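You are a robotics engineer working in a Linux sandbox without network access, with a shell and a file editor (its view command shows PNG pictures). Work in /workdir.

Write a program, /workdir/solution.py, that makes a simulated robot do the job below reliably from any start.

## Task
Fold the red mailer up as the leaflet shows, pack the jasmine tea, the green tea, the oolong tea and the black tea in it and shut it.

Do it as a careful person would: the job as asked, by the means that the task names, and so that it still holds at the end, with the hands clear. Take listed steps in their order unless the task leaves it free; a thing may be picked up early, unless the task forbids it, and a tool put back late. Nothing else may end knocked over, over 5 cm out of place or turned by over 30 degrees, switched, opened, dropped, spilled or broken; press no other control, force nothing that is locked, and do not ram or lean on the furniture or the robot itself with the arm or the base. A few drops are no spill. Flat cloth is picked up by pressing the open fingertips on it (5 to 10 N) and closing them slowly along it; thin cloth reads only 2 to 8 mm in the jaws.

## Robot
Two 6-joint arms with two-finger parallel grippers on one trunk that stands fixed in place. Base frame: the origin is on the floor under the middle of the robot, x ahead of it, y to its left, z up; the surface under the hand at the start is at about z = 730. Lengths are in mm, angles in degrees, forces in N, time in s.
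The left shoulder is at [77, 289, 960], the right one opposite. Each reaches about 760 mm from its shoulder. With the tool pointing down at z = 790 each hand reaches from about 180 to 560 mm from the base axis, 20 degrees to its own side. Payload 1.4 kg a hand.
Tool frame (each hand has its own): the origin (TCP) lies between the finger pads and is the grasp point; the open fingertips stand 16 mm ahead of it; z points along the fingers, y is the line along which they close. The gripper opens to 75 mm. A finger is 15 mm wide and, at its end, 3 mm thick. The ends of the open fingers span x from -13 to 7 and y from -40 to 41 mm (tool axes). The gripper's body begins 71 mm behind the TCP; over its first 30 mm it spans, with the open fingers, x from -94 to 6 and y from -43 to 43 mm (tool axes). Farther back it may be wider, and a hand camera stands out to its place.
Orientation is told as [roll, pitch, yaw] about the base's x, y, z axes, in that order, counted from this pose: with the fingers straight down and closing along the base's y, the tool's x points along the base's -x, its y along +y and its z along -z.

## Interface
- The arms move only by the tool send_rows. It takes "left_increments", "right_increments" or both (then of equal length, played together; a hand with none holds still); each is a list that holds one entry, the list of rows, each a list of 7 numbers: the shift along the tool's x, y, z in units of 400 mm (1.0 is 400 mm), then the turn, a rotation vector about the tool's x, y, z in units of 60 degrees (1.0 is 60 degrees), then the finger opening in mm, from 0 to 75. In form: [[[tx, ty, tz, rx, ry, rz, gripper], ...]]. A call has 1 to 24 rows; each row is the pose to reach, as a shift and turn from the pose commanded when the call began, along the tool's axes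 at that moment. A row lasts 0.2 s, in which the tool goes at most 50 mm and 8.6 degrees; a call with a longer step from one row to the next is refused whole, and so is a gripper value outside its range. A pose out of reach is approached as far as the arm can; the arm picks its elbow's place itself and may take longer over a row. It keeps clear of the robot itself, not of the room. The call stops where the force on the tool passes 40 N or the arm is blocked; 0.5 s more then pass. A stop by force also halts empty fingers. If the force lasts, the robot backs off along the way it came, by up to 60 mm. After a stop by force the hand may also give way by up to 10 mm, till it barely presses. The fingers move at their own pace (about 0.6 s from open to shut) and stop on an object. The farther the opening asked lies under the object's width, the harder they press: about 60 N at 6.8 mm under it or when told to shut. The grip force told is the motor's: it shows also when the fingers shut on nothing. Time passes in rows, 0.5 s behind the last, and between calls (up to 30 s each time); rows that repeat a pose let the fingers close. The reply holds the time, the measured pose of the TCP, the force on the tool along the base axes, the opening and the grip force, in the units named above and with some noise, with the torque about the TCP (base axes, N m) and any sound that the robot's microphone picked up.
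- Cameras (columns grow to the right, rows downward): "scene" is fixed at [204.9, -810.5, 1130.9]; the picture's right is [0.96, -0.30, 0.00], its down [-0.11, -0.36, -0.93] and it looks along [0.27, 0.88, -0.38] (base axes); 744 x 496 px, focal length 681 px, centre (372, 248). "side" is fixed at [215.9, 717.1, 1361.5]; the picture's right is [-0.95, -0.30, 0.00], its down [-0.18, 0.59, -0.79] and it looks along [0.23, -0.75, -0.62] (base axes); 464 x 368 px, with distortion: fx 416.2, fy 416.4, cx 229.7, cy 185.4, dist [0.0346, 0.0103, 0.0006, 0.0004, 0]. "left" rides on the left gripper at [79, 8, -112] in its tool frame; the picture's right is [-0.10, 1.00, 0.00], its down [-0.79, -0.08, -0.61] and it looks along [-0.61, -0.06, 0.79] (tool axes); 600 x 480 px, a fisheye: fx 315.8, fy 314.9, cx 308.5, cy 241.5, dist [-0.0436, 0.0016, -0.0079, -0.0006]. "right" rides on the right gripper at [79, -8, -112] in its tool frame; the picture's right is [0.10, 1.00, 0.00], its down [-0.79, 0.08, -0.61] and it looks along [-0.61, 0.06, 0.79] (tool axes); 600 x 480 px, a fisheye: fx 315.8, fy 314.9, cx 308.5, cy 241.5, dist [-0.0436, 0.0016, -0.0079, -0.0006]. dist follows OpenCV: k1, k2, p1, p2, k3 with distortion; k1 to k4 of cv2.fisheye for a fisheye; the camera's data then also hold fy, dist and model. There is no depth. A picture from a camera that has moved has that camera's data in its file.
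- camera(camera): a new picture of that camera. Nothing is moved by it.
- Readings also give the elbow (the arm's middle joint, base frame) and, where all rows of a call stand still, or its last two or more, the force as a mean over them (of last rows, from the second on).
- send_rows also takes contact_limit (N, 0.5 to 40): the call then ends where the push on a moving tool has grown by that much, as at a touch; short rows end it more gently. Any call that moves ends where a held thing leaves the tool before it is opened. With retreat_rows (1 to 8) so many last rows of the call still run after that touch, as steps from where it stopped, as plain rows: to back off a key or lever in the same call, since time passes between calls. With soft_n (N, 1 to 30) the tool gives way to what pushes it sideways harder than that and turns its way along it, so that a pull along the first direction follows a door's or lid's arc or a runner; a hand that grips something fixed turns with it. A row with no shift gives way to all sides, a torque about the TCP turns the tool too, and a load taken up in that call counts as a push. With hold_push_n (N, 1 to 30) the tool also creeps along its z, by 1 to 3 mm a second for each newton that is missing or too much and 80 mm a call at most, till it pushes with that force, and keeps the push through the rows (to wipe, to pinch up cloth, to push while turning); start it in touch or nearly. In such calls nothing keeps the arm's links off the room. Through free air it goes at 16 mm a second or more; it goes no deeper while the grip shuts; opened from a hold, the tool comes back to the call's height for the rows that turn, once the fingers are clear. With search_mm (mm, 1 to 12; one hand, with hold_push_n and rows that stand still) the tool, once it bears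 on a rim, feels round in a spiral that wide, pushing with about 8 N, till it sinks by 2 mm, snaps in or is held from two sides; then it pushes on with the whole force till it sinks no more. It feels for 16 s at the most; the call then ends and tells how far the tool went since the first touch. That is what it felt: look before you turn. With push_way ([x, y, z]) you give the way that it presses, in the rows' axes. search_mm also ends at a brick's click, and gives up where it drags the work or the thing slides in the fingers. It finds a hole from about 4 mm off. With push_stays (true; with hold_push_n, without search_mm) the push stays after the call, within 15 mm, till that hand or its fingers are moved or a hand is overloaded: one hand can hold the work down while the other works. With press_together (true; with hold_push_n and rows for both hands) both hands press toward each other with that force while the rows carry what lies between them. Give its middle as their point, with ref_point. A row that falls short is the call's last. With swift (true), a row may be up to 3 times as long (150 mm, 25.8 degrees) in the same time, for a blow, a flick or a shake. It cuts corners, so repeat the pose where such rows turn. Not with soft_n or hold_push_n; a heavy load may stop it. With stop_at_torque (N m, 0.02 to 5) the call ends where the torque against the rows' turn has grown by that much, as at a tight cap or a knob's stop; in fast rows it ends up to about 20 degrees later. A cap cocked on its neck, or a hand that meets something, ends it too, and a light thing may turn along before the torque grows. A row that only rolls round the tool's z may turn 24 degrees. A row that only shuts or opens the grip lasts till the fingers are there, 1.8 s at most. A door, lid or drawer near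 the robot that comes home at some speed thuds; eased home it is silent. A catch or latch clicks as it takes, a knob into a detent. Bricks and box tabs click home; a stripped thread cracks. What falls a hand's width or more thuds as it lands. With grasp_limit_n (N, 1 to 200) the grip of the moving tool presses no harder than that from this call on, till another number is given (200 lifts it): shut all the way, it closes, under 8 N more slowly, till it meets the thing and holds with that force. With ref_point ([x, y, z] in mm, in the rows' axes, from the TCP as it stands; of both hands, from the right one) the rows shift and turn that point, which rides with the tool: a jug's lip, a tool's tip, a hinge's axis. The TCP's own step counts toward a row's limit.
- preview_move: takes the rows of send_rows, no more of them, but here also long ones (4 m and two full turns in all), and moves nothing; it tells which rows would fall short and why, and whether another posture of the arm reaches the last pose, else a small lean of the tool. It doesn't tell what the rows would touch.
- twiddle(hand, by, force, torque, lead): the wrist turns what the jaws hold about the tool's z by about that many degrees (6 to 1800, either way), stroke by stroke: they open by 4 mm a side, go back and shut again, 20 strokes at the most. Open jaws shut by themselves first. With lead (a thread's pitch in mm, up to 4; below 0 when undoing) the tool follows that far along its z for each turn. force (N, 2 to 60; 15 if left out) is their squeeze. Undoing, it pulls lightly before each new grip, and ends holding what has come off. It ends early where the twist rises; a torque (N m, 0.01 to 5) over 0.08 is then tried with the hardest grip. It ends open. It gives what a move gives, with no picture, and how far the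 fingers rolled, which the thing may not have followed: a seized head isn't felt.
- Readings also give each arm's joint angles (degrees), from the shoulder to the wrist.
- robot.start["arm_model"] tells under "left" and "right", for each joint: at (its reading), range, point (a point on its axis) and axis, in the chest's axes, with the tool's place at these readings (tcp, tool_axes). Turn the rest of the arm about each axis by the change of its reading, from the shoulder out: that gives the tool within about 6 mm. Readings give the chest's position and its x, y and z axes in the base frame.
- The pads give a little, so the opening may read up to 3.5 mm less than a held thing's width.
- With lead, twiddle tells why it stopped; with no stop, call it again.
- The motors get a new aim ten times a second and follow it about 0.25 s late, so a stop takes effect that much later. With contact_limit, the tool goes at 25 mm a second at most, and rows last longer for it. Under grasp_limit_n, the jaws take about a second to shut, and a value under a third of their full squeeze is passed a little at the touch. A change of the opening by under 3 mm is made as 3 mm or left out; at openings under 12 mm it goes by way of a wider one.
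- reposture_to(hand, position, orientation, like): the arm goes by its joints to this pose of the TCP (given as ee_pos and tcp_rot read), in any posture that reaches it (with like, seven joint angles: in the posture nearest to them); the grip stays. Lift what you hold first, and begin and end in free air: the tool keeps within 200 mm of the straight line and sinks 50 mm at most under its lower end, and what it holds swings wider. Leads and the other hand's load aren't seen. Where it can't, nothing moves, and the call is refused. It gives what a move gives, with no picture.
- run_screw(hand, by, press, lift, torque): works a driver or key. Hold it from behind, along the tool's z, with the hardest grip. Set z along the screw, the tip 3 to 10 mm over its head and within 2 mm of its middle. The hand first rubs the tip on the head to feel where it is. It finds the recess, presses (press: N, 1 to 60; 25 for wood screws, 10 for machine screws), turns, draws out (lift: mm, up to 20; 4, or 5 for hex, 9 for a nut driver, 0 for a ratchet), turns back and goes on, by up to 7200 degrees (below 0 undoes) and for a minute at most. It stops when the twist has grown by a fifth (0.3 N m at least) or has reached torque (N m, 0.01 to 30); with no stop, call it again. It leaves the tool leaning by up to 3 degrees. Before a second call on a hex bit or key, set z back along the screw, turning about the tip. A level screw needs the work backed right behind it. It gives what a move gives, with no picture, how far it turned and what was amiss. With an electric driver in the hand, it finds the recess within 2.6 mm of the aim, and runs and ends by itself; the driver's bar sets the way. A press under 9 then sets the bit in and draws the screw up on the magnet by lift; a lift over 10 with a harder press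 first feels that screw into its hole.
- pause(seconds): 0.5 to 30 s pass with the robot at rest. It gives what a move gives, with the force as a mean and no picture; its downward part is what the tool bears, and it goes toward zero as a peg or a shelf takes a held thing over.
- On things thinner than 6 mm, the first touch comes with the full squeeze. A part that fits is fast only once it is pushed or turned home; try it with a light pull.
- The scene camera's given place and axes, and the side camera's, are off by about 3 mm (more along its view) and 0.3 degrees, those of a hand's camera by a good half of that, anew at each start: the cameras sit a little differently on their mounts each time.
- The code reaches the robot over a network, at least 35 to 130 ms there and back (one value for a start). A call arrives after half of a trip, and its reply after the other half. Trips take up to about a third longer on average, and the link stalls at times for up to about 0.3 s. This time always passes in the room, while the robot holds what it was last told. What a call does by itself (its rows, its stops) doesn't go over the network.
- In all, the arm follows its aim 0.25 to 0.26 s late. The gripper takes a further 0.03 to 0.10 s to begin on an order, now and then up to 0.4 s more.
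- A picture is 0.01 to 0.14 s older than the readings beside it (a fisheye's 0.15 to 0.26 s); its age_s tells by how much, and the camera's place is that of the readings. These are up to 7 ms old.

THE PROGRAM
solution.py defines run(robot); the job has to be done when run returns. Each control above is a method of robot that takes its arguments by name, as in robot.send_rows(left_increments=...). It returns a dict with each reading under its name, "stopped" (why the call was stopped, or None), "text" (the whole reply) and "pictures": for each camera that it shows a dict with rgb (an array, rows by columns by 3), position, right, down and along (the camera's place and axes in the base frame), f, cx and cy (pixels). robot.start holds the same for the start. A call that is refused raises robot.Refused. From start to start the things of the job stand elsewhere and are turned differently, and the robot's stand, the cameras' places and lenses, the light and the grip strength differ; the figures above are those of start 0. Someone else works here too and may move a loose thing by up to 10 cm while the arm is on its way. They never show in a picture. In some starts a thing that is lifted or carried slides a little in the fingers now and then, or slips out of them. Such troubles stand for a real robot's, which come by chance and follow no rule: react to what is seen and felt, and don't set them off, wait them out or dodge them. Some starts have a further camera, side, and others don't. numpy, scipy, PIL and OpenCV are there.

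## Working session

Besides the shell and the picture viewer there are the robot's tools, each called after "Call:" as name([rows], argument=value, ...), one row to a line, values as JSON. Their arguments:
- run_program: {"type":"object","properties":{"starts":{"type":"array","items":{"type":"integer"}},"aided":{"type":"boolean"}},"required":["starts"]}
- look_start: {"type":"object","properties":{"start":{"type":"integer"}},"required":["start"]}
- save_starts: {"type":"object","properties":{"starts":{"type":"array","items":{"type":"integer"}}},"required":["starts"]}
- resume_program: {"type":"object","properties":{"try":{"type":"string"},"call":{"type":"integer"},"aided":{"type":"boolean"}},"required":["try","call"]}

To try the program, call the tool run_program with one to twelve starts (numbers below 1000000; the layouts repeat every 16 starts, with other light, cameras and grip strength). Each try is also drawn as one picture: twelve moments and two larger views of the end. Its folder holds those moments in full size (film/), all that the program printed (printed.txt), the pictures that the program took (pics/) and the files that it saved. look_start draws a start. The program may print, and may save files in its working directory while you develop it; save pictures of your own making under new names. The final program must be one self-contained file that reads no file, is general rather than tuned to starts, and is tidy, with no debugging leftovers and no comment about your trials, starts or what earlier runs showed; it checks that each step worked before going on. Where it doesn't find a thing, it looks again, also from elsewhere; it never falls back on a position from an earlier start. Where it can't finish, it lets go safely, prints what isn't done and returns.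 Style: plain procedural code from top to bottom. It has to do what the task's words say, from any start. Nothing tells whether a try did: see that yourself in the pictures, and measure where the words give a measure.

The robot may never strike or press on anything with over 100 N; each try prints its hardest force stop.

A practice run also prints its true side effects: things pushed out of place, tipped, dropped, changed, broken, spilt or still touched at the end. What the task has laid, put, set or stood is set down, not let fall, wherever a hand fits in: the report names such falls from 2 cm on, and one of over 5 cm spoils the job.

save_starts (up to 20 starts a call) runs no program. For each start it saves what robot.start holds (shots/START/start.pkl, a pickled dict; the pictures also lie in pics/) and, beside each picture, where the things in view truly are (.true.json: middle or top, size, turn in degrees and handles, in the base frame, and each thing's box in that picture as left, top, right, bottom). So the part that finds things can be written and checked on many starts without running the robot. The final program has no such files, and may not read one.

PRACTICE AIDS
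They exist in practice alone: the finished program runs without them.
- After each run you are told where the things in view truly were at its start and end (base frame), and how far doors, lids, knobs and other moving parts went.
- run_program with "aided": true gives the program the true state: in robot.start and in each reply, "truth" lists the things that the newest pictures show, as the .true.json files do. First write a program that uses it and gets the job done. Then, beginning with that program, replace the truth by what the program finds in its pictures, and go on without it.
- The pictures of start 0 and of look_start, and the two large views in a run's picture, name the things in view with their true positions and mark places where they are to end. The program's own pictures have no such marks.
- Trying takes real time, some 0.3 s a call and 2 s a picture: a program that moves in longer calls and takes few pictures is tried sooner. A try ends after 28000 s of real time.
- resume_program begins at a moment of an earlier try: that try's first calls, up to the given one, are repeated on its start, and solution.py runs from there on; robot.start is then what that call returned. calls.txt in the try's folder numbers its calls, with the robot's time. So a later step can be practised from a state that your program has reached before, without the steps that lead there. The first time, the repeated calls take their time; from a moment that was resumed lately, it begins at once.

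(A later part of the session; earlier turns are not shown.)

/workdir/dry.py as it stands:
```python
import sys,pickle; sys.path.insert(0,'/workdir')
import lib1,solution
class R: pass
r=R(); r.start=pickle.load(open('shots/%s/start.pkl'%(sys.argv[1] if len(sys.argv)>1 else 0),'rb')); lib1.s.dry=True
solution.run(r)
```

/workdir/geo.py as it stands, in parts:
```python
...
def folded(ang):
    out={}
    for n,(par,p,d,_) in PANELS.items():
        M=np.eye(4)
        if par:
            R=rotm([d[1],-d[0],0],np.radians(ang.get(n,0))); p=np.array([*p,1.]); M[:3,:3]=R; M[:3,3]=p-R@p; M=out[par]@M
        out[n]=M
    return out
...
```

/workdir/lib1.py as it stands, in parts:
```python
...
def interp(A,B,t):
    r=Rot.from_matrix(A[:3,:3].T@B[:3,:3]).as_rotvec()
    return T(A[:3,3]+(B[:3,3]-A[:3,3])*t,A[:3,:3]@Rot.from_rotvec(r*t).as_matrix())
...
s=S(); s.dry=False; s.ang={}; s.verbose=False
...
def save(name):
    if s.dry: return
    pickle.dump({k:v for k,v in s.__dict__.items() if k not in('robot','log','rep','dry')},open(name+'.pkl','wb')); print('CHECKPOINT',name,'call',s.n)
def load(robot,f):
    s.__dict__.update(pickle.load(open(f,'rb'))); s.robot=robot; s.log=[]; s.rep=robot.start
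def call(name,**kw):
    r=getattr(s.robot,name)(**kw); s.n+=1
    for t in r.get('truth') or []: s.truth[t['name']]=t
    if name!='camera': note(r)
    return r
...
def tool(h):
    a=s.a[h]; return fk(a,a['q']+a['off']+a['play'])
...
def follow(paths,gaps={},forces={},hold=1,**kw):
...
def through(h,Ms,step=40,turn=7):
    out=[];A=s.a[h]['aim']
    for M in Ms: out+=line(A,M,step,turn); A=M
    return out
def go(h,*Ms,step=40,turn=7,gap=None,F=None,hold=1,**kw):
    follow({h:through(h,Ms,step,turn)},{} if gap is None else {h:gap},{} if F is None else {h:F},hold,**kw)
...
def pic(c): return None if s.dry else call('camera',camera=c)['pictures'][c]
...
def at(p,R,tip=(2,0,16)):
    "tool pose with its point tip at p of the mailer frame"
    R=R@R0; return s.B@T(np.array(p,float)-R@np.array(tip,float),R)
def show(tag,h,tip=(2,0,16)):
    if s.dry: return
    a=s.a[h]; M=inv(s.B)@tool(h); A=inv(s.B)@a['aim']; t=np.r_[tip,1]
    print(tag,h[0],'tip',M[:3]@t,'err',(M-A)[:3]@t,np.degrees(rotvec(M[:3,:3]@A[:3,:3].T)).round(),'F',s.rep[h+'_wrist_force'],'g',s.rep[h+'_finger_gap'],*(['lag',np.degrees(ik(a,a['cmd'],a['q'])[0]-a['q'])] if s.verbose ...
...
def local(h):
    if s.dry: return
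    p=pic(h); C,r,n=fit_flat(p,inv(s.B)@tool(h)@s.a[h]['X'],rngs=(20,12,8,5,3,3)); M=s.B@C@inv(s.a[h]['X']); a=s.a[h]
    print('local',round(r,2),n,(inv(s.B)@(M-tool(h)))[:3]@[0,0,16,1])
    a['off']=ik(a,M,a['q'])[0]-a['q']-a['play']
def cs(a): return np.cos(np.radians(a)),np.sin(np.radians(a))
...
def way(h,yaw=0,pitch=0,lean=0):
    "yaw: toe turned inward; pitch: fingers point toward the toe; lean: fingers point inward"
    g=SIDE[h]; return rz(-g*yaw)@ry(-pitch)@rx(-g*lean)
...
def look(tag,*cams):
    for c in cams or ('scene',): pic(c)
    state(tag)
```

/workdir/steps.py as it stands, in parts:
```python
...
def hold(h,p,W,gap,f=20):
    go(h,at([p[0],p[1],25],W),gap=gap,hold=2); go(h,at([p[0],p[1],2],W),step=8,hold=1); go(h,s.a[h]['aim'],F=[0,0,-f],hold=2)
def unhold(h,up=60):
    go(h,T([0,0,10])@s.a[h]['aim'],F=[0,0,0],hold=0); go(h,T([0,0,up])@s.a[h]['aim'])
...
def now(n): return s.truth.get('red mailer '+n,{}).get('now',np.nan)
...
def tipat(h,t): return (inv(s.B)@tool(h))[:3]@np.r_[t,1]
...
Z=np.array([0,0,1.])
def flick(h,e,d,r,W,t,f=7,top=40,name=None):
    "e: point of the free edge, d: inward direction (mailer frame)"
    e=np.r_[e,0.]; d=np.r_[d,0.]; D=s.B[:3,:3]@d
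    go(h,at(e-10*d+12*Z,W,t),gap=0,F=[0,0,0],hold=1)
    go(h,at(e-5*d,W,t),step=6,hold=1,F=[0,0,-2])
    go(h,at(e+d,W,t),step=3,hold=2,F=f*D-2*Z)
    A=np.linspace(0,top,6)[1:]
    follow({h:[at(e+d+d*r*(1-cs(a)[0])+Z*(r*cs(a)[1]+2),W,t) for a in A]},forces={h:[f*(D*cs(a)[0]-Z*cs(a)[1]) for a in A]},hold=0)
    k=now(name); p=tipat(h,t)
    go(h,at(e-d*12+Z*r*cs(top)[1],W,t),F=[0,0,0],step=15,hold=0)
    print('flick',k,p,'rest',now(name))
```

Call:
resume_program(try="022_start0", call=45, aided=true)

```text
start 0: the program ran to its end; ended at 67 s after 15 calls; force stops 0; side effects: present left dust is still touched; picture: runs/029_start0/film.png
truly, at the start (base frame, mm): red mailer middle [413.0, -2.0, 731.0], turned -88.0 degrees; jasmine tea middle [325.0, 313.0, 740.0], turned -120.0 degrees; red mailer inside top [417.0, -2.0, 732.0], turned -88.0 degrees; green tea middle [300.0, -216.0, 740.0], turned 145.0 degrees; oolong tea middle [523.0, 220.0, 740.0], turned 164.0 degrees; black tea middle [454.0, -304.0, 740.0], turned 18.0 degrees; red mailer right inner wall middle [420.0, -187.0, 731.0], turned to 0.0 degrees (shut 90.0, open 0.0); red mailer right front ear middle [333.0, -119.0, 731.0], turned to -0.0 degrees (shut 90.0, open 0.0); red mailer right wall top middle [419.0, -155.0, 731.0], turned to 0.0 degrees (shut 90.0, open 0.0); red mailer right outer wall middle [418.0, -123.0, 731.0], turned to -0.0 degrees (shut 90.0, open 0.0); red mailer left front ear middle [325.0, 109.0, 731.0], turned to -0.0 degrees (shut 90.0, open 0.0); red mailer left outer wall middle [408.0, 119.0, 731.0], turned to -0.0 degrees (shut 90.0, open 0.0); red mailer front wall middle [328.0, -5.0, 731.0], turned to 0.0 degrees (shut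 90.0, open 0.0); red mailer left wall top middle [407.0, 151.0, 731.0], turned to 0.0 degrees (shut 90.0, open 0.0); red mailer left inner wall middle [406.0, 183.0, 731.0], turned to 0.0 degrees (shut 90.0, open 0.0); red mailer right back ear middle [501.0, -113.0, 731.0], turned to 0.0 degrees (shut 90.0, open 0.0)
truly, at the end (base frame, mm): red mailer middle [413.0, -2.0, 731.0], turned -88.0 degrees; jasmine tea middle [325.0, 313.0, 740.0], turned -120.0 degrees; red mailer inside top [417.0, -2.0, 733.0], turned -88.0 degrees; green tea middle [300.0, -216.0, 740.0], turned 145.0 degrees; oolong tea middle [523.0, 220.0, 740.0], turned 164.0 degrees; black tea middle [454.0, -304.0, 740.0], turned 18.0 degrees; red mailer left lid wing middle [580.0, 108.0, 731.0], turned to -0.0 degrees (shut 90.0, open 0.0); red mailer right lid wing middle [588.0, -100.0, 731.0], turned to -0.0 degrees (shut 90.0, open 0.0); red mailer left back ear middle [493.0, 115.0, 731.0], turned to 0.0 degrees (shut 90.0, open 0.0); red mailer right back ear middle [501.0, -113.0, 731.0], turned to 0.0 degrees (shut 90.0, open 0.0); red mailer lid middle [583.0, 4.0, 731.0], turned to 0.0 degrees (shut 90.0, open 0.0); red mailer back wall middle [499.0, 1.0, 731.0], turned to -0.0 degrees (shut 90.0, open 0.0); red mailer tuck flap middle [664.0, 7.0, 731.0], turned to 0.0 degrees (shut 90.0, open 0.0); red mailer left outer wall middle [409.0, 120.0, 731.0], turned to 0.0 degrees (shut 90.0, open 0.0); red mailer left wall top middle [408.0, 152.0, 731.0], turned to -0.0 degrees (shut 90.0, open 0.0); red mailer left inner wall middle [407.0, 183.0, 731.0], turned to -0.0 degrees (shut 90.0, open 0.0)
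truly, parts that move: red mailer right inner wall turns from 90 (shut) to 0 (open) degrees: 0 at the start, 0 to 0 on the way, 0 at the end; red mailer right front ear turns from 90 (shut) to 0 (open) degrees: -0 at the start, -0 to -0 on the way, -0 at the end; red mailer right wall top turns from 90 (shut) to 0 (open) degrees: 0 at the start, 0 to 0 on the way, -0 at the end; red mailer right outer wall turns from 90 (shut) to 0 (open) degrees: -0 at the start, -0 to -0 on the way, -0 at the end; red mailer left front ear turns from 90 (shut) to 0 (open) degrees: -0 at the start, -0 to -0 on the way, -0 at the end; red mailer left outer wall turns from 90 (shut) to 0 (open) degrees: -0 at the start, -0 to -0 on the way, 0 at the end; red mailer front wall turns from 90 (shut) to 0 (open) degrees: 0 at the start, 0 to 0 on the way, 0 at the end; red mailer left wall top turns from 90 (shut) to 0 (open) degrees: 0 at the start, 0 to 0 on the way, -0 at the end
flick 0.3 [160.  -86.7  14.2] rest 0.3
0.2 [ 176.5 -131.2    2.7]
-0.0 [ 175.8 -119.1    8. ]
-0.0 [ 174.4 -103.6   15.5]
-0.0 [172.3 -89.6  20.5]
-0.0 [168.8 -75.7  21.7]
wing T 413.0 -2.0 -88.0  {}
CHECKPOINT c3 call 60
```

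```bash
cd /workdir; python3 - <<'E'
t=open('steps.py').read()
t=t[:t.index('def flick')]+'''def flick(h,e,d,r,W,t,f=7,top=40,name=None,n=5):
    "e: point of the free edge, d: inward direction (mailer frame); W(a): attitude at flap angle a"
    e=np.r_[e,0.]; d=np.r_[d,0.]; D=s.B[:3,:3]@d
    go(h,at(e-10*d+12*Z,W(0),t),gap=0,F=[0,0,0],hold=1)
    go(h,at(e-5*d,W(0),t),step=6,hold=1,F=[0,0,-2])
    go(h,at(e+d,W(0),t),step=3,hold=2,F=f*D-2*Z); b=tipat(h,t)
    A=np.linspace(0,top,n+1)[1:]
    follow({h:[at(e+d+d*r*(1-cs(a)[0])+Z*(r*cs(a)[1]+2),W(a),t) for a in A]},forces={h:[f*(D*cs(a)[0]-Z*cs(a)[1]) for a in A]},hold=0)
    k=now(name); p=tipat(h,t)
    go(h,at(e-d*12+Z*r*cs(top)[1],W(top),t),F=[0,0,0],step=15,hold=0)
    print('flick',top,'ang',k,p-b,'rest',now(name))
'''
open('steps.py','w').write(t)
E
cat > solution.py <<'E'
import sys,os; sys.path.insert(0,'/workdir')
from steps import *
@guarded
def run(robot):
    load(robot,'/workdir/runs/022_start0/c3.pkl'); s.verbose=False
    U=178; D=s.B[:3,1]; t=(7,3,16); r=50.5; n='right lid wing'
    for l0,k,top in [(6,0,16),(0,0,16),(-8,0,16),(-18,0,16),(0,0,24),(0,-.8,24),(-8,0,24),(-18,0,24),(0,-.6,40),(-15,0,40)]:
        print(l0,k,end=' ')
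        flick(R,(U,-132.5),(0,1),r,lambda a:way(R,0,25,l0+k*a),t,name=n,top=top,n=top//8)
    look('wing',R,'scene')
    save('c3')
E
python3 dry.py 0 | grep marg
```

```text
(no output)
```

Call:
resume_program(try="022_start0", call=45, aided=true)

```text
start 0: the program ran to its end; ended at 73 s after 21 calls; force stops 0; side effects: present left dust is still touched; present right dust is still touched; picture: runs/030_start0/film.png
truly, at the start (base frame, mm): red mailer middle [413.0, -2.0, 731.0], turned -88.0 degrees; jasmine tea middle [325.0, 313.0, 740.0], turned -120.0 degrees; red mailer inside top [417.0, -2.0, 732.0], turned -88.0 degrees; green tea middle [300.0, -216.0, 740.0], turned 145.0 degrees; oolong tea middle [523.0, 220.0, 740.0], turned 164.0 degrees; black tea middle [454.0, -304.0, 740.0], turned 18.0 degrees; red mailer right inner wall middle [420.0, -187.0, 731.0], turned to 0.0 degrees (shut 90.0, open 0.0); red mailer right front ear middle [333.0, -119.0, 731.0], turned to -0.0 degrees (shut 90.0, open 0.0); red mailer right wall top middle [419.0, -155.0, 731.0], turned to 0.0 degrees (shut 90.0, open 0.0); red mailer right outer wall middle [418.0, -123.0, 731.0], turned to -0.0 degrees (shut 90.0, open 0.0); red mailer left front ear middle [325.0, 109.0, 731.0], turned to -0.0 degrees (shut 90.0, open 0.0); red mailer left outer wall middle [408.0, 119.0, 731.0], turned to -0.0 degrees (shut 90.0, open 0.0); red mailer front wall middle [328.0, -5.0, 731.0], turned to 0.0 degrees (shut 90.0, open 0.0); red mailer left wall top middle [407.0, 151.0, 731.0], turned to 0.0 degrees (shut 90.0, open 0.0); red mailer left inner wall middle [406.0, 183.0, 731.0], turned to 0.0 degrees (shut 90.0, open 0.0);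 red mailer right back ear middle [501.0, -113.0, 731.0], turned to 0.0 degrees (shut 90.0, open 0.0)
truly, at the end (base frame, mm): red mailer middle [413.0, -2.0, 731.0], turned -88.0 degrees; jasmine tea middle [325.0, 313.0, 740.0], turned -120.0 degrees; red mailer inside top [417.0, -2.0, 733.0], turned -88.0 degrees; green tea middle [300.0, -216.0, 740.0], turned 145.0 degrees; oolong tea middle [523.0, 220.0, 740.0], turned 164.0 degrees; black tea middle [454.0, -304.0, 740.0], turned 18.0 degrees; red mailer left lid wing middle [580.0, 108.0, 731.0], turned to -0.0 degrees (shut 90.0, open 0.0); red mailer right lid wing middle [588.0, -100.0, 732.0], turned to 1.0 degrees (shut 90.0, open 0.0); red mailer left back ear middle [493.0, 115.0, 731.0], turned to 0.4 degrees (shut 90.0, open 0.0); red mailer right back ear middle [501.0, -113.0, 731.0], turned to -0.0 degrees (shut 90.0, open 0.0); red mailer lid middle [583.0, 4.0, 731.0], turned to 0.0 degrees (shut 90.0, open 0.0); red mailer back wall middle [499.0, 1.0, 731.0], turned to -0.0 degrees (shut 90.0, open 0.0); red mailer tuck flap middle [664.0, 7.0, 731.0], turned to 0.0 degrees (shut 90.0, open 0.0); red mailer left outer wall middle [409.0, 120.0, 731.0], turned to 0.3 degrees (shut 90.0, open 0.0); red mailer left wall top middle [408.0, 152.0, 732.0], turned to 0.0 degrees (shut 90.0, open 0.0); red mailer right outer wall middle [418.0, -123.0, 731.0], turned to -0.0 degrees (shut 90.0, open 0.0)
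truly, parts that move: red mailer right inner wall turns from 90 (shut) to 0 (open) degrees: 0 at the start, 0 to 0 on the way, 0 at the end; red mailer right front ear turns from 90 (shut) to 0 (open) degrees: -0 at the start, -0 to -0 on the way, -0 at the end; red mailer right wall top turns from 90 (shut) to 0 (open) degrees: 0 at the start, 0 to 0 on the way, 0 at the end; red mailer right outer wall turns from 90 (shut) to 0 (open) degrees: -0 at the start, -0 to -0 on the way, -0 at the end; red mailer left front ear turns from 90 (shut) to 0 (open) degrees: -0 at the start, -0 to -0 on the way, -0 at the end; red mailer left outer wall turns from 90 (shut) to 0 (open) degrees: -0 at the start, -0 to 0.3 on the way, 0.3 at the end; red mailer front wall turns from 90 (shut) to 0 (open) degrees: 0 at the start, 0 to 0 on the way, 0 at the end; red mailer left wall top turns from 90 (shut) to 0 (open) degrees: 0 at the start, 0 to 0 on the way, 0 at the end
6 0 flick 16 ang 1.5 [0.8 0.3 4.6] rest 1.2
0 0 flick 16 ang 4.6 [1.3 0.3 6.4] rest 0.5
-8 0 flick 16 ang 3.2 [0.6 0.2 5.4] rest 1.0
-18 0 ERR right no IK [ 599.4 -127.8  763.5]
end T 413.0 -2.0 -88.0  {'rlw': 1.0}
```

```bash
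cd /workdir; python3 - <<'E'
t=open('steps.py').read()
t=t.replace("forces={h:[f*(D*cs(a)[0]-Z*cs(a)[1]) for a in A]},hold=0)\n    k=","forces={h:[f*D*cs(a)[0]+Z*(2-.6*f*cs(a)[1]) for a in A]},hold=0)\n    k=")
open('steps.py','w').write(t)
E
sed -i 's/for l0,k,top in .*/for l0,k,top in [(6,0,8),(0,0,8),(-8,0,8),(6,0,16),(0,0,16),(-8,0,16),(0,0,24),(0,-.5,24),(-8,0,24),(0,-.3,40)]:/' solution.py; python3 dry.py 0 | grep -v nan | grep -E 'marg|ERR'
```

```text
(no output)
```

Call:
resume_program(try="022_start0", call=45, aided=true)

```text
start 0: the program ran to its end; ended at 113 s after 52 calls; force stops 0; side effects: present left dust is still touched; picture: runs/031_start0/film.png
truly, at the start (base frame, mm): red mailer middle [413.0, -2.0, 731.0], turned -88.0 degrees; jasmine tea middle [325.0, 313.0, 740.0], turned -120.0 degrees; red mailer inside top [417.0, -2.0, 732.0], turned -88.0 degrees; green tea middle [300.0, -216.0, 740.0], turned 145.0 degrees; oolong tea middle [523.0, 220.0, 740.0], turned 164.0 degrees; black tea middle [454.0, -304.0, 740.0], turned 18.0 degrees; red mailer right inner wall middle [420.0, -187.0, 731.0], turned to 0.0 degrees (shut 90.0, open 0.0); red mailer right front ear middle [333.0, -119.0, 731.0], turned to -0.0 degrees (shut 90.0, open 0.0); red mailer right wall top middle [419.0, -155.0, 731.0], turned to 0.0 degrees (shut 90.0, open 0.0); red mailer right outer wall middle [418.0, -123.0, 731.0], turned to -0.0 degrees (shut 90.0, open 0.0); red mailer left front ear middle [325.0, 109.0, 731.0], turned to -0.0 degrees (shut 90.0, open 0.0); red mailer left outer wall middle [408.0, 119.0, 731.0], turned to -0.0 degrees (shut 90.0, open 0.0); red mailer front wall middle [328.0, -5.0, 731.0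], turned to 0.0 degrees (shut 90.0, open 0.0); red mailer left wall top middle [407.0, 151.0, 731.0], turned to 0.0 degrees (shut 90.0, open 0.0); red mailer left inner wall middle [406.0, 183.0, 731.0], turned to 0.0 degrees (shut 90.0, open 0.0); red mailer right back ear middle [501.0, -113.0, 731.0], turned to 0.0 degrees (shut 90.0, open 0.0)
truly, at the end (base frame, mm): red mailer middle [415.0, -4.0, 731.0], turned -87.0 degrees; jasmine tea middle [325.0, 313.0, 740.0], turned -120.0 degrees; red mailer inside top [419.0, -3.0, 733.0], turned -87.0 degrees; green tea middle [300.0, -216.0, 740.0], turned 145.0 degrees; oolong tea middle [523.0, 220.0, 740.0], turned 164.0 degrees; black tea middle [454.0, -304.0, 740.0], turned 18.0 degrees; red mailer left lid wing middle [581.0, 108.0, 731.0], turned to -0.0 degrees (shut 90.0, open 0.0); red mailer right lid wing middle [590.0, -99.0, 731.0], turned to 0.3 degrees (shut 90.0, open 0.0); red mailer left back ear middle [494.0, 114.0, 731.0], turned to 0.5 degrees (shut 90.0, open 0.0); red mailer right back ear middle [504.0, -113.0, 731.0], turned to 0.1 degrees (shut 90.0, open 0.0); red mailer lid middle [584.0, 4.0, 731.0], turned to 0.0 degrees (shut 90.0, open 0.0); red mailer back wall middle [500.0, 0.0, 731.0], turned to -0.0 degrees (shut 90.0, open 0.0); red mailer tuck flap middle [665.0, 8.0, 731.0], turned to 0.0 degrees (shut 90.0, open 0.0); red mailer left outer wall middle [409.0, 118.0, 731.0], turned to 0.4 degrees (shut 90.0, open 0.0); red mailer left wall top middle [408.0, 150.0, 732.0], turned to 0.0 degrees (shut 90.0, open 0.0); red mailer left inner wall middle [406.0, 181.0, 732.0], turned to 0.0 degrees (shut 90.0, open 0.0)
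truly, parts that move: red mailer right inner wall turns from 90 (shut) to 0 (open) degrees: 0 at the start, 0 to 0 on the way, 0 at the end; red mailer right front ear turns from 90 (shut) to 0 (open) degrees: -0 at the start, -0 to -0 on the way, -0 at the end; red mailer right wall top turns from 90 (shut) to 0 (open) degrees: 0 at the start, 0 to 0 on the way, -0 at the end; red mailer right outer wall turns from 90 (shut) to 0 (open) degrees: -0 at the start, -0 to 0.1 on the way, 0 at the end; red mailer left front ear turns from 90 (shut) to 0 (open) degrees: -0 at the start, -0 to -0 on the way, -0 at the end; red mailer left outer wall turns from 90 (shut) to 0 (open) degrees: -0 at the start, -0 to 0.4 on the way, 0.4 at the end; red mailer front wall turns from 90 (shut) to 0 (open) degrees: 0 at the start, 0 to 0 on the way, 0 at the end; red mailer left wall top turns from 90 (shut) to 0 (open) degrees: 0 at the start, 0 to 0 on the way, 0 at the end
6 0 flick 8 ang 3.4 [1.4 0.4 6.6] rest 0.8
0 0 flick 8 ang 4.4 [1.7 0.5 6.7] rest 0.1
-8 0 flick 8 ang 8.8 [ 1.8  0.6 10.8] rest 0.0
6 0 flick 16 ang 11.3 [ 1.6  1.4 14.1] rest 0.0
0 0 flick 16 ang 10.2 [ 1.3  0.8 12.3] rest 0.0
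-8 0 flick 16 ang 9.3 [ 1.6  0.5 11.5] rest -0.0
0 0 flick 24 ang 15.3 [ 1.2  1.8 18.2] rest 0.1
0 -0.5 flick 24 ang 0.1 [11.  59.9 33.7] rest 0.1
-8 0 flick 24 ang 0.1 [-0.3 15.8 20. ] rest 0.1
0 -0.3 flick 40 ang 0.3 [ 6.2 46.6 33.2] rest 0.3
wing T 415.0 -4.0 -87.0  {}
CHECKPOINT c3 call 97
```

```bash
cd /workdir; cat > solution.py <<'E'
import sys,os; sys.path.insert(0,'/workdir')
from steps import *
@guarded
def run(robot):
    load(robot,'/workdir/runs/022_start0/c3.pkl'); s.verbose=False
    U=178; D=s.B[:3,1]; t=(7,3,16); r=50.5; name='right lid wing'; h=R; e=np.array([U,-132.5,0]); d=np.array([0,1.,0])
    for l0,f,top in [(0,7,16),(0,4,16),(0,12,16),(8,7,16),(-8,7,16),(8,12,16)]:
        W=way(R,0,25,l0)
        go(h,at(e-10*d+12*Z,W,t),gap=0,F=[0,0,0],hold=1)
        go(h,at(e-5*d,W,t),step=6,hold=1,F=[0,0,-2])
        go(h,at(e+d,W,t),step=3,hold=2,F=f*D-2*Z); b=tipat(h,t)
        A=[8,16]
        follow({h:[at(e+d+d*r*(1-cs(a)[0])+Z*(r*cs(a)[1]+2),W,t) for a in A]},forces={h:[f*D*cs(a)[0]+Z*(2-.6*f*cs(a)[1]) for a in A]},hold=0)
        out=[]; t0=s.rep['clock']
        for k in range(7):
            out.append('%.1fs %.1f/%.1f'%(s.rep['clock']-t0,(tipat(h,t)-b)[2],r*cs(now(name))[1]))
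            if now(name)<1: break
            if k==0 and f==7 and l0==0: pic(R)
            call('pause',seconds=.5 if k<4 else 2)
        print(l0,f,*out,sep=' | ')
E
python3 -c "import solution"
```

```text
(no output)
```

Call:
resume_program(try="022_start0", call=45, aided=true)

```text
start 0: the program ran to its end; ended at 154 s after 67 calls; force stops 0; side effects: present right dust is still touched; present left dust is still touched; picture: runs/032_start0/film.png
truly, at the start (base frame, mm): red mailer middle [413.0, -2.0, 731.0], turned -88.0 degrees; jasmine tea middle [325.0, 313.0, 740.0], turned -120.0 degrees; red mailer inside top [417.0, -2.0, 732.0], turned -88.0 degrees; green tea middle [300.0, -216.0, 740.0], turned 145.0 degrees; oolong tea middle [523.0, 220.0, 740.0], turned 164.0 degrees; black tea middle [454.0, -304.0, 740.0], turned 18.0 degrees; red mailer right inner wall middle [420.0, -187.0, 731.0], turned to 0.0 degrees (shut 90.0, open 0.0); red mailer right front ear middle [333.0, -119.0, 731.0], turned to -0.0 degrees (shut 90.0, open 0.0); red mailer right wall top middle [419.0, -155.0, 731.0], turned to 0.0 degrees (shut 90.0, open 0.0); red mailer right outer wall middle [418.0, -123.0, 731.0], turned to -0.0 degrees (shut 90.0, open 0.0); red mailer left front ear middle [325.0, 109.0, 731.0], turned to -0.0 degrees (shut 90.0, open 0.0); red mailer left outer wall middle [408.0, 119.0, 731.0], turned to -0.0 degrees (shut 90.0, open 0.0); red mailer front wall middle [328.0, -5.0, 731.0], turned to 0.0 degrees (shut 90.0, open 0.0); red mailer left wall top middle [407.0, 151.0, 731.0], turned to 0.0 degrees (shut 90.0, open 0.0); red mailer left inner wall middle [406.0, 183.0, 731.0], turned to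 0.0 degrees (shut 90.0, open 0.0); red mailer right back ear middle [501.0, -113.0, 731.0], turned to 0.0 degrees (shut 90.0, open 0.0)
truly, at the end (base frame, mm): red mailer middle [414.0, -2.0, 739.0], turned -88.0 degrees; jasmine tea middle [325.0, 313.0, 740.0], turned -120.0 degrees; red mailer inside top [418.0, -2.0, 740.0], turned -88.0 degrees; green tea middle [300.0, -216.0, 740.0], turned 145.0 degrees; oolong tea middle [523.0, 220.0, 740.0], turned 164.0 degrees; black tea middle [454.0, -304.0, 740.0], turned 18.0 degrees; red mailer right lid wing middle [588.0, -77.0, 765.0], turned to 87.2 degrees (shut 90.0, open 0.0); red mailer left lid wing middle [581.0, 108.0, 731.0], turned to 4.1 degrees (shut 90.0, open 0.0); red mailer left back ear middle [494.0, 115.0, 732.0], turned to 4.3 degrees (shut 90.0, open 0.0); red mailer right back ear middle [502.0, -112.0, 747.0], turned to 0.0 degrees (shut 90.0, open 0.0); red mailer lid middle [583.0, 4.0, 738.0], turned to 0.5 degrees (shut 90.0, open 0.0); red mailer back wall middle [499.0, 1.0, 738.0], turned to -0.1 degrees (shut 90.0, open 0.0); red mailer tuck flap middle [664.0, 7.0, 737.0], turned to 0.0 degrees (shut 90.0, open 0.0); red mailer left outer wall middle [409.0, 119.0, 732.0], turned to 3.8 degrees (shut 90.0, open 0.0); red mailer right outer wall middle [419.0, -123.0, 748.0], turned to 0.0 degrees (shut 90.0, open 0.0); red mailer left wall top middle [408.0, 151.0, 732.0], turned to 0.3 degrees (shut 90.0, open 0.0)
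truly, parts that move: red mailer right inner wall turns from 90 (shut) to 0 (open) degrees: 0 at the start, 0 to 0 on the way, 0 at the end; red mailer right front ear turns from 90 (shut) to 0 (open) degrees: -0 at the start, -0 to -0 on the way, -0 at the end; red mailer right wall top turns from 90 (shut) to 0 (open) degrees: 0 at the start, 0 to 0 on the way, -0 at the end; red mailer right outer wall turns from 90 (shut) to 0 (open) degrees: -0 at the start, -0 to 0.1 on the way, 0 at the end; red mailer left front ear turns from 90 (shut) to 0 (open) degrees: -0 at the start, -0 to -0 on the way, -0 at the end; red mailer left outer wall turns from 90 (shut) to 0 (open) degrees: -0 at the start, -0 to 3.8 on the way, 3.8 at the end; red mailer front wall turns from 90 (shut) to 0 (open) degrees: 0 at the start, 0 to 0 on the way, 0 at the end; red mailer left wall top turns from 90 (shut) to 0 (open) degrees: 0 at the start, 0 to 0.3 on the way, 0.3 at the end
0 | 7 | 0.0s 15.7/12.0 | 1.1s 16.0/12.3 | 2.2s 16.4/12.6 | 3.2s 16.7/13.0 | 4.3s 16.9/13.2 | 6.8s 17.6/14.1 | 9.4s 18.3/14.7
0 | 4 | 0.0s 16.1/14.3 | 1.1s 16.3/14.6 | 2.1s 16.6/14.9 | 3.2s 16.7/15.2 | 4.2s 17.1/15.5 | 6.8s 17.6/16.2 | 9.3s 18.4/16.9
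0 | 12 | 0.0s 18.6/22.3 | 1.1s 30.0/34.2 | 2.1s 48.8/48.1 | 3.2s 49.4/42.6 | 4.3s 49.5/42.6 | 6.8s 49.8/42.6 | 9.3s 50.0/42.6
8 | 7 | 0.0s 25.3/50.0 | 1.1s 26.0/50.1 | 2.2s 26.3/50.1 | 3.2s 26.5/50.1 | 4.3s 26.5/50.1 | 6.8s 27.1/50.2 | 9.4s 27.8/50.2
-8 | 7 | 0.0s 19.5/50.5 | 1.1s 23.0/50.5 | 2.1s 23.3/50.5 | 3.2s 23.5/50.5 | 4.2s 23.7/50.5 | 6.8s 24.1/50.5 | 9.3s 24.5/50.5
8 | 12 | 0.0s 13.3/50.5 | 1.0s 13.5/50.5 | 2.1s 13.8/50.5 | 3.1s 13.8/50.5 | 4.2s 14.0/50.5 | 6.7s 14.6/50.5 | 9.3s 15.4/50.4
```

```bash
cd /workdir
python3 - <<'E'
t=open('steps.py').read()
t+='''def vault(h,e,d,r,W,t,f=12,top=85,name=None):
    e=np.r_[e,0.]; d=np.r_[d,0.]; D=s.B[:3,:3]@d
    go(h,at(e-10*d+12*Z,W,t),gap=0,F=[0,0,0],hold=1)
    go(h,at(e-5*d,W,t),step=6,hold=1,F=[0,0,-2])
    go(h,at(e+d,W,t),step=3,hold=2,F=f*D-2*Z); b=tipat(h,t)
    for A in ([6,12,18],[24,30,37,45],np.linspace(55,top,3)):
        follow({h:[at(e+d+d*r*(1-cs(a)[0])+Z*(np.interp(a,[0,45,90],[1,.9,.6])*r*cs(a)[1]+2),W,t) for a in A]},forces={h:[np.interp(a,[15,60],[f,1])*(D*cs(a)[0]-.7*Z*cs(a)[1])+Z*np.interp(a,[15,45],[1.5,0]) for a in A]},hold=0)
        print('vault',A[-1],now(name),tipat(h,t)-b)
    go(h,at(e-d*5+Z*r*.7,W,t),F=[0,0,0],step=15,hold=0)
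    print('rest',now(name))
'''
open('steps.py','w').write(t)
E
cat > solution.py <<'E'
import sys,os; sys.path.insert(0,'/workdir')
from steps import *
@guarded
def run(robot):
    load(robot,'/workdir/runs/022_start0/c3.pkl'); s.verbose=False
    U=178; t=(7,3,16); r=50.5; name='right lid wing'
    vault(R,(U,-132.5),(0,1),r,way(R,0,25,0),t,name=name,top=95)
    s.ang={'wingR':45}
    go(R,at([U,-137,70],way(R,0,25,0),t),hold=0)
    unhold(L,40); go(L,at([-22,70,45],way(L,70,20)),gap=45); hold(L,(-22,60),way(L,70,20),45)
    go(R,at([U-8,-105,70],way(R,0,25,10)),gap=60,hold=2); go(R,at([U-8,-105,18],way(R,0,25,10)),step=15)
    follow({R:through(R,[at([U-8,-82,20],way(R,0,25,0))],step=4)},gaps={R:np.linspace(60,6,6)},hold=1); go(R,s.a[R]['aim'],gap=0,hold=3)
    show('grip',R); look('grip',R,'scene')
    save('c4')
    G=inv(folded({'wingR':90})['wingR'])@inv(s.B)@s.a[R]['aim']
    for A in ([8,15,22,30],[40,50,60],[70,80,90],[100,110,120],[130,140,150],[158,165]):
        follow({R:[s.B@folded({'back':a,'lid':-.85*a,'wingR':90})['wingR']@G for a in A]},hold=1)
        show(A[-1],R); look(A[-1],'scene')
        if not s.dry and now('back wall')<A[-1]-35: break
E
python3 dry.py 0 | grep -E 'marg|ERR'
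```

```text
    ['right'] marg 49 clear 22 [ 34.  28. 121. -12. 113.  23.] {'plat': 121, 'tab': 78}
    ['right'] marg 45 clear 13 [ 36.  30. 126. -20. 115.  23.] {'plat': 113, 'tab': 59}
```

```bash
cd /workdir; sed -i 's/go(L,at(\[-22,70,45\],way(L,70,20)),gap=45); hold(L,(-22,60),way(L,70,20),45)/go(L,at([-45,70,45],way(L,70,35)),gap=45); hold(L,(-45,70),way(L,70,35),45,15)/' solution.py; python3 dry.py 0 | grep -E 'marg|ERR'
```

```text
(no output)
```

Call:
resume_program(try="022_start0", call=45, aided=true)

```text
start 0: the program ran to its end; ended at 80 s after 24 calls; force stops 0; side effects: present is still touched; present front is still touched; picture: runs/033_start0/film.png
truly, at the start (base frame, mm): red mailer middle [413.0, -2.0, 731.0], turned -88.0 degrees; jasmine tea middle [325.0, 313.0, 740.0], turned -120.0 degrees; red mailer inside top [417.0, -2.0, 732.0], turned -88.0 degrees; green tea middle [300.0, -216.0, 740.0], turned 145.0 degrees; oolong tea middle [523.0, 220.0, 740.0], turned 164.0 degrees; black tea middle [454.0, -304.0, 740.0], turned 18.0 degrees; red mailer right inner wall middle [420.0, -187.0, 731.0], turned to 0.0 degrees (shut 90.0, open 0.0); red mailer right front ear middle [333.0, -119.0, 731.0], turned to -0.0 degrees (shut 90.0, open 0.0); red mailer right wall top middle [419.0, -155.0, 731.0], turned to 0.0 degrees (shut 90.0, open 0.0); red mailer right outer wall middle [418.0, -123.0, 731.0], turned to -0.0 degrees (shut 90.0, open 0.0); red mailer left front ear middle [325.0, 109.0, 731.0], turned to -0.0 degrees (shut 90.0, open 0.0); red mailer left outer wall middle [408.0, 119.0, 731.0], turned to -0.0 degrees (shut 90.0, open 0.0); red mailer front wall middle [328.0, -5.0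, 731.0], turned to 0.0 degrees (shut 90.0, open 0.0); red mailer left wall top middle [407.0, 151.0, 731.0], turned to 0.0 degrees (shut 90.0, open 0.0); red mailer left inner wall middle [406.0, 183.0, 731.0], turned to 0.0 degrees (shut 90.0, open 0.0); red mailer right back ear middle [501.0, -113.0, 731.0], turned to 0.0 degrees (shut 90.0, open 0.0)
truly, at the end (base frame, mm): red mailer middle [414.0, -4.0, 731.0], turned -87.0 degrees; jasmine tea middle [325.0, 313.0, 740.0], turned -120.0 degrees; red mailer inside top [418.0, -4.0, 733.0], turned -87.0 degrees; green tea middle [300.0, -216.0, 740.0], turned 145.0 degrees; oolong tea middle [523.0, 220.0, 740.0], turned 164.0 degrees; black tea middle [454.0, -304.0, 740.0], turned 18.0 degrees; red mailer left front ear middle [325.0, 106.0, 731.0], turned to 0.0 degrees (shut 90.0, open 0.0); red mailer left outer wall middle [408.0, 118.0, 731.0], turned to 0.0 degrees (shut 90.0, open 0.0); red mailer front wall middle [329.0, -8.0, 731.0], turned to -0.0 degrees (shut 90.0, open 0.0); red mailer left wall top middle [407.0, 150.0, 731.0], turned to -0.0 degrees (shut 90.0, open 0.0); red mailer right back ear middle [503.0, -114.0, 731.0], turned to 0.0 degrees (shut 90.0, open 0.0); red mailer right lid wing middle [589.0, -100.0, 731.0], turned to 0.6 degrees (shut 90.0, open 0.0); red mailer left inner wall middle [406.0, 181.0, 731.0], turned to -0.0 degrees (shut 90.0, open 0.0); red mailer back wall middle [499.0, 0.0, 731.0], turned to -0.0 degrees (shut 90.0, open 0.0); red mailer lid middle [583.0, 4.0, 731.0], turned to -0.0 degrees (shut 90.0, open 0.0); red mailer left back ear middle [493.0, 114.0, 731.0], turned to 0.0 degrees (shut 90.0, open 0.0)
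truly, parts that move: red mailer right inner wall turns from 90 (shut) to 0 (open) degrees: 0 at the start, 0 to 0 on the way, 0 at the end; red mailer right front ear turns from 90 (shut) to 0 (open) degrees: -0 at the start, -0 to -0 on the way, -0 at the end; red mailer right wall top turns from 90 (shut) to 0 (open) degrees: 0 at the start, 0 to 0 on the way, -0 at the end; red mailer right outer wall turns from 90 (shut) to 0 (open) degrees: -0 at the start, -0 to -0 on the way, -0 at the end; red mailer left front ear turns from 90 (shut) to 0 (open) degrees: -0 at the start, -0 to -0 on the way, 0 at the end; red mailer left outer wall turns from 90 (shut) to 0 (open) degrees: -0 at the start, -0 to -0 on the way, 0 at the end; red mailer front wall turns from 90 (shut) to 0 (open) degrees: 0 at the start, 0 to 0 on the way, -0 at the end; red mailer left wall top turns from 90 (shut) to 0 (open) degrees: 0 at the start, 0 to 0 on the way, -0 at the end
vault 18 9.7 [ 1.2  0.5 11.6]
vault 45 0.6 [-5.2 31.1 27.1]
vault 95.0 0.6 [ 2.4 47.6 27.8]
rest 0.6
grip r tip [169.3 -83.7  19.7] err [-0.7 -1.7 -0.3] [-0.  0. -0.] F [-10.7, -5.0, 1.2] g 0.0
grip T 414.0 -4.0 -87.0  {'rlw': 0.6}
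CHECKPOINT c4 call 65
30 r tip [159.2 -84.3  49.7] err [-1.3 -2.3 -4. ] [-0.  0. -0.] F [9.3, 3.9, -1.5] g 0.0
30 T 414.0 -4.0 -87.0  {'rlw': 0.6}
60 r tip [136.  -83.7  77.2] err [-0.9 -1.7 -2.1] [-0.  0. -0.] F [8.2, 3.3, -1.4] g 0.0
60 T 414.0 -4.0 -87.0  {'rlw': 0.6}
```

```bash
cd /workdir; python3 - <<'E'
t=open('solution.py').read()
t=t.replace("    vault(R,(U,-132.5),(0,1),r,way(R,0,25,0),t,name=name,top=95)\n","""    for k in range(6):
        flick(R,(U,-132.5),(0,1),r,lambda a:way(R,0,25,0),t,name=name,top=22+2*k,n=3,f=5)
        if now(name)>3: break
    vault(R,(U,-132.5),(0,1),r,way(R,0,25,0),t,name=name,top=95,f=7)
    if now(name)<30 and not s.dry: return
""")
open('solution.py','w').write(t)
E
python3 dry.py 0 | grep -E 'marg|ERR'
```

```text
(no output)
```

Call:
resume_program(try="022_start0", call=45, aided=true)

```text
start 0: the program ran to its end; ended at 98 s after 37 calls; force stops 0; side effects: present left dust is still touched; picture: runs/034_start0/film.png
truly, at the start (base frame, mm): red mailer middle [413.0, -2.0, 731.0], turned -88.0 degrees; jasmine tea middle [325.0, 313.0, 740.0], turned -120.0 degrees; red mailer inside top [417.0, -2.0, 732.0], turned -88.0 degrees; green tea middle [300.0, -216.0, 740.0], turned 145.0 degrees; oolong tea middle [523.0, 220.0, 740.0], turned 164.0 degrees; black tea middle [454.0, -304.0, 740.0], turned 18.0 degrees; red mailer right inner wall middle [420.0, -187.0, 731.0], turned to 0.0 degrees (shut 90.0, open 0.0); red mailer right front ear middle [333.0, -119.0, 731.0], turned to -0.0 degrees (shut 90.0, open 0.0); red mailer right wall top middle [419.0, -155.0, 731.0], turned to 0.0 degrees (shut 90.0, open 0.0); red mailer right outer wall middle [418.0, -123.0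, 731.0], turned to -0.0 degrees (shut 90.0, open 0.0); red mailer left front ear middle [325.0, 109.0, 731.0], turned to -0.0 degrees (shut 90.0, open 0.0); red mailer left outer wall middle [408.0, 119.0, 731.0], turned to -0.0 degrees (shut 90.0, open 0.0); red mailer front wall middle [328.0, -5.0, 731.0], turned to 0.0 degrees (shut 90.0, open 0.0); red mailer left wall top middle [407.0, 151.0, 731.0], turned to 0.0 degrees (shut 90.0, open 0.0); red mailer left inner wall middle [406.0, 183.0, 731.0], turned to 0.0 degrees (shut 90.0, open 0.0); red mailer right back ear middle [501.0, -113.0, 731.0], turned to 0.0 degrees (shut 90.0, open 0.0)
truly, at the end (base frame, mm): red mailer middle [413.0, -2.0, 731.0], turned -88.0 degrees; jasmine tea middle [325.0, 313.0, 740.0], turned -120.0 degrees; red mailer inside top [417.0, -2.0, 733.0], turned -88.0 degrees; green tea middle [300.0, -216.0, 740.0], turned 145.0 degrees; oolong tea middle [523.0, 220.0, 740.0], turned 164.0 degrees; black tea middle [454.0, -304.0, 740.0], turned 18.0 degrees; red mailer left lid wing middle [581.0, 108.0, 731.0], turned to -0.0 degrees (shut 90.0, open 0.0); red mailer right lid wing middle [588.0, -100.0, 731.0], turned to 0.0 degrees (shut 90.0, open 0.0); red mailer left back ear middle [493.0, 115.0, 732.0], turned to 1.2 degrees (shut 90.0, open 0.0); red mailer right back ear middle [501.0, -113.0, 731.0], turned to 0.3 degrees (shut 90.0, open 0.0); red mailer lid middle [583.0, 4.0, 731.0], turned to 0.1 degrees (shut 90.0, open 0.0); red mailer back wall middle [499.0, 1.0, 731.0], turned to -0.1 degrees (shut 90.0, open 0.0); red mailer tuck flap middle [664.0, 7.0, 731.0], turned to 0.0 degrees (shut 90.0, open 0.0); red mailer left outer wall middle [409.0,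 119.0, 732.0], turned to 0.7 degrees (shut 90.0, open 0.0); red mailer left wall top middle [408.0, 151.0, 732.0], turned to 0.0 degrees (shut 90.0, open 0.0); red mailer right wall top middle [419.0, -155.0, 731.0], turned to -0.0 degrees (shut 90.0, open 0.0)
truly, parts that move: red mailer right inner wall turns from 90 (shut) to 0 (open) degrees: 0 at the start, 0 to 0 on the way, 0 at the end; red mailer right front ear turns from 90 (shut) to 0 (open) degrees: -0 at the start, -0 to -0 on the way, -0 at the end; red mailer right wall top turns from 90 (shut) to 0 (open) degrees: 0 at the start, -0.1 to 0 on the way, -0 at the end; red mailer right outer wall turns from 90 (shut) to 0 (open) degrees: -0 at the start, -0 to 0.1 on the way, 0.1 at the end; red mailer left front ear turns from 90 (shut) to 0 (open) degrees: -0 at the start, -0 to -0 on the way, -0 at the end; red mailer left outer wall turns from 90 (shut) to 0 (open) degrees: -0 at the start, -0 to 0.7 on the way, 0.7 at the end; red mailer front wall turns from 90 (shut) to 0 (open) degrees: 0 at the start, 0 to 0 on the way, 0 at the end; red mailer left wall top turns from 90 (shut) to 0 (open) degrees: 0 at the start, 0 to 0 on the way, 0 at the end
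flick 22 ang 0.0 [ 3.5 22.7 24.8] rest 0.0
flick 24 ang -0.0 [ 3.5 28.1 28.1] rest -0.0
flick 26 ang 0.0 [ 3.4 27.2 28.6] rest 0.0
flick 28 ang 0.0 [ 6.6 29.5 33. ] rest 0.0
flick 30 ang 0.0 [ 0.7 24.9 29.6] rest 0.0
flick 32 ang 0.0 [ 4.6 26.7 32.2] rest 0.0
vault 18 8.3 [ 1.3  0.5 10.6]
vault 45 0.0 [ 2.4 24.1 30.4]
vault 95.0 0.0 [ 3.7 51.5 27.3]
rest 0.0
```

```bash
cd /workdir
cat > solution.py <<'E'
import sys,os; sys.path.insert(0,'/workdir')
from steps import *
@guarded
def run(robot):
    load(robot,'/workdir/runs/007_start0/c1.pkl'); s.verbose=False
    unhold(L,30); hold(L,(40,50),way(L,80,35),60)
    t=(2,3,16); r=52.3; name='right back ear'; W=way(R,0,0,0)
    go(R,at([80,-152,40],W,t),gap=0,hold=2); local(R)
    save('c2')
    for k in range(3):
        flick(R,(80,-141.3),(0,1),r,lambda a:W,t,name=name,top=36,n=4,f=6)
        if now(name)>5: break
    unhold(L,30); hold(L,(-45,50),way(L,80,35),60)
    name='right front ear'
    go(R,at([-80,-160,70],W,t))
    for k in range(3):
        flick(R,(-80,-141.3),(0,1),r,lambda a:way(R,0,-6,-6),(-3,3,16),name=name,top=36,n=4,f=6)
        if now(name)>5: break
E
python3 dry.py 0 | grep -E 'marg|ERR'
```

```text
(no output)
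```

Call:
resume_program(try="007_start0", call=32, aided=true)

```text
start 0: the program ran to its end; ended at 77 s after 33 calls; force stops 0; side effects: present is still touched; present front is still touched; picture: runs/035_start0/film.png
truly, at the start (base frame, mm): red mailer middle [413.0, -2.0, 731.0], turned -88.0 degrees; jasmine tea middle [325.0, 313.0, 740.0], turned -120.0 degrees; red mailer inside top [417.0, -2.0, 732.0], turned -88.0 degrees; green tea middle [300.0, -216.0, 740.0], turned 145.0 degrees; oolong tea middle [523.0, 220.0, 740.0], turned 164.0 degrees; black tea middle [454.0, -304.0, 740.0], turned 18.0 degrees; red mailer right inner wall middle [420.0, -187.0, 731.0], turned to 0.0 degrees (shut 90.0, open 0.0); red mailer right front ear middle [333.0, -119.0, 731.0], turned to -0.0 degrees (shut 90.0, open 0.0); red mailer right wall top middle [419.0, -155.0, 731.0], turned to 0.0 degrees (shut 90.0, open 0.0); red mailer right outer wall middle [418.0, -123.0, 731.0], turned to -0.0 degrees (shut 90.0, open 0.0); red mailer left front ear middle [325.0, 109.0, 731.0], turned to -0.0 degrees (shut 90.0, open 0.0); red mailer left outer wall middle [408.0, 119.0, 731.0], turned to -0.0 degrees (shut 90.0, open 0.0); red mailer front wall middle [328.0, -5.0, 731.0], turned to 0.0 degrees (shut 90.0, open 0.0); red mailer left wall top middle [407.0, 151.0, 731.0], turned to 0.0 degrees (shut 90.0, open 0.0); red mailer left inner wall middle [406.0, 183.0, 731.0], turned to 0.0 degrees (shut 90.0, open 0.0); red mailer right back ear middle [501.0, -113.0, 731.0], turned to 0.0 degrees (shut 90.0, open 0.0)
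truly, at the end (base frame, mm): red mailer middle [413.0, -2.0, 731.0], turned -88.0 degrees; jasmine tea middle [325.0, 313.0, 740.0], turned -120.0 degrees; red mailer inside top [417.0, -2.0, 732.0], turned -88.0 degrees; green tea middle [300.0, -216.0, 740.0], turned 145.0 degrees; oolong tea middle [523.0, 220.0, 740.0], turned 164.0 degrees; black tea middle [454.0, -304.0, 740.0], turned 18.0 degrees; red mailer right front ear middle [334.0, -120.0, 731.0], turned to 0.0 degrees (shut 90.0, open 0.0); red mailer left front ear middle [325.0, 108.0, 731.0], turned to 0.0 degrees (shut 90.0, open 0.0); red mailer front wall middle [328.0, -6.0, 731.0], turned to -0.0 degrees (shut 90.0, open 0.0); red mailer left outer wall middle [408.0, 119.0, 731.0], turned to 0.0 degrees (shut 90.0, open 0.0); red mailer right wall top middle [419.0, -156.0, 731.0], turned to -0.0 degrees (shut 90.0, open 0.0); red mailer right inner wall middle [420.0, -187.0, 731.0], turned to 0.0 degrees (shut 90.0, open 0.0); red mailer left wall top middle [407.0, 151.0, 731.0], turned to -0.0 degrees (shut 90.0, open 0.0); red mailer right outer wall middle [418.0, -124.0, 731.0], turned to -0.0 degrees (shut 90.0, open 0.0); red mailer left inner wall middle [406.0, 183.0, 731.0], turned to -0.0 degrees (shut 90.0, open 0.0); red mailer left back ear middle [493.0, 115.0, 731.0], turned to 0.0 degrees (shut 90.0, open 0.0)
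truly, parts that move: red mailer right inner wall turns from 90 (shut) to 0 (open) degrees: 0 at the start, 0 to 0 on the way, 0 at the end; red mailer right front ear turns from 90 (shut) to 0 (open) degrees: -0 at the start, -0 to -0 on the way, 0 at the end; red mailer right wall top turns from 90 (shut) to 0 (open) degrees: 0 at the start, 0 to 0 on the way, -0 at the end; red mailer right outer wall turns from 90 (shut) to 0 (open) degrees: -0 at the start, -0 to -0 on the way, -0 at the end; red mailer left front ear turns from 90 (shut) to 0 (open) degrees: -0 at the start, -0 to -0 on the way, 0 at the end; red mailer left outer wall turns from 90 (shut) to 0 (open) degrees: -0 at the start, -0 to -0 on the way, 0 at the end; red mailer front wall turns from 90 (shut) to 0 (open) degrees: 0 at the start, 0 to 0 on the way, -0 at the end; red mailer left wall top turns from 90 (shut) to 0 (open) degrees: 0 at the start, 0 to 0 on the way, -0 at the end
local 0.13 121 [4.9 4.3 4.2]
CHECKPOINT c2 call 39
flick 36 ang 7.2 [ 3.9 28.7 37.2] rest 7.2
flick 36 ang 0.0 [ 7.9 23.  32.1] rest 0.0
flick 36 ang 0.0 [ 8.2 24.1 32.1] rest 0.0
flick 36 ang 0.0 [ 8.1 23.4 31.2] rest 0.0
```

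```bash
cd /workdir; sed -i 's/go(h,at(e-10\*d+12\*Z,W(0),t),gap=0/go(h,at(e-14*d+12*Z,W(0),t),gap=0/; s/go(h,at(e-5\*d,W(0),t),step=6/go(h,at(e-10*d,W(0),t),step=6/; s/go(h,at(e-10\*d+12\*Z,W,t),gap=0/go(h,at(e-14*d+12*Z,W,t),gap=0/; s/go(h,at(e-5\*d,W,t),step=6/go(h,at(e-10*d,W,t),step=6/' steps.py
cat > solution.py <<'E'
import sys,os; sys.path.insert(0,'/workdir')
from steps import *
@guarded
def run(robot):
    load(robot,'/workdir/runs/035_start0/c2.pkl'); s.verbose=False
    t=(2,3,16); r=52.3; name='right back ear'; W=way(R,0,0,0)
    flick(R,(80,-141.3),(0,1),r,lambda a:W,t,name=name,top=36,n=4,f=6)
    vault(R,(80,-141.3),(0,1),r,W,t,name=name,f=5,top=100)
    go(R,at([80,-150,80],W,t),at([-100,-70,80],way(R,90),t)); look('',R)
    save('c3')
    name='front wall'; t=(2,-3,16)
    unhold(L,30); hold(L,(30,50),way(L,60,35),60)
    go(R,at([-128,-50,30],way(R,90),t),hold=2); local(R)
    for k in range(3):
        flick(R,(-114.5,-50),(1,0),58.5,lambda a:way(R,90),t,name=name,top=36,n=4,f=7)
        if now(name)>5: break
    vault(R,(-114.5,-50),(1,0),58.5,way(R,90),t,name=name,f=6,top=90)
E
python3 dry.py 0 | grep -E 'marg|ERR'
```

```text
    ['right'] marg 11 clear 39 [24. 80. 20. 80. 90. 22.] {'plat': 170, 'tab': 50}
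    ['right'] marg 17 clear 29 [ 46.  30. 103.  47.  90. -46.] {'plat': 102, 'tab': 75}
    ['right'] marg 61 clear 29 [ 50.  41. 107.  33.  90. -42.] {'plat': 60, 'tab': 17, 'front': -2}
    ['right'] marg 56 clear 23 [ 49.  37. 103.  40.  90. -43.] {'plat': 69, 'tab': 28}
    ['right'] marg 55 clear 27 [ 51.  34. 108.  38.  90. -41.] {'plat': 56, 'tab': 51}
    ['right'] marg 61 clear 29 [ 50.  41. 107.  33.  90. -42.] {'plat': 60, 'tab': 17, 'front': -2}
    ['right'] marg 56 clear 23 [ 49.  37. 103.  40.  90. -43.] {'plat': 69, 'tab': 28}
    ['right'] marg 55 clear 27 [ 51.  34. 108.  38.  90. -41.] {'plat': 56, 'tab': 51}
    ['right'] marg 61 clear 29 [ 50.  41. 107.  33.  90. -42.] {'plat': 60, 'tab': 17, 'front': -2}
    ['right'] marg 56 clear 23 [ 49.  37. 103.  40.  90. -43.] {'plat': 69, 'tab': 28}
    ['right'] marg 55 clear 27 [ 51.  34. 108.  38.  90. -41.] {'plat': 56, 'tab': 51}
    ['right'] marg 52 clear 21 [ 48.  37. 102.  41.  90. -44.] {'plat': 73, 'tab': 41}
    ['right'] marg 46 clear -4 [ 44.  43.  92.  45.  90. -48.] {'plat': 94, 'tab': 54}
    ['right'] marg 49 clear 5 [ 50.  34. 106.  39.  90. -41.] {'plat': 64, 'tab': 55}
```

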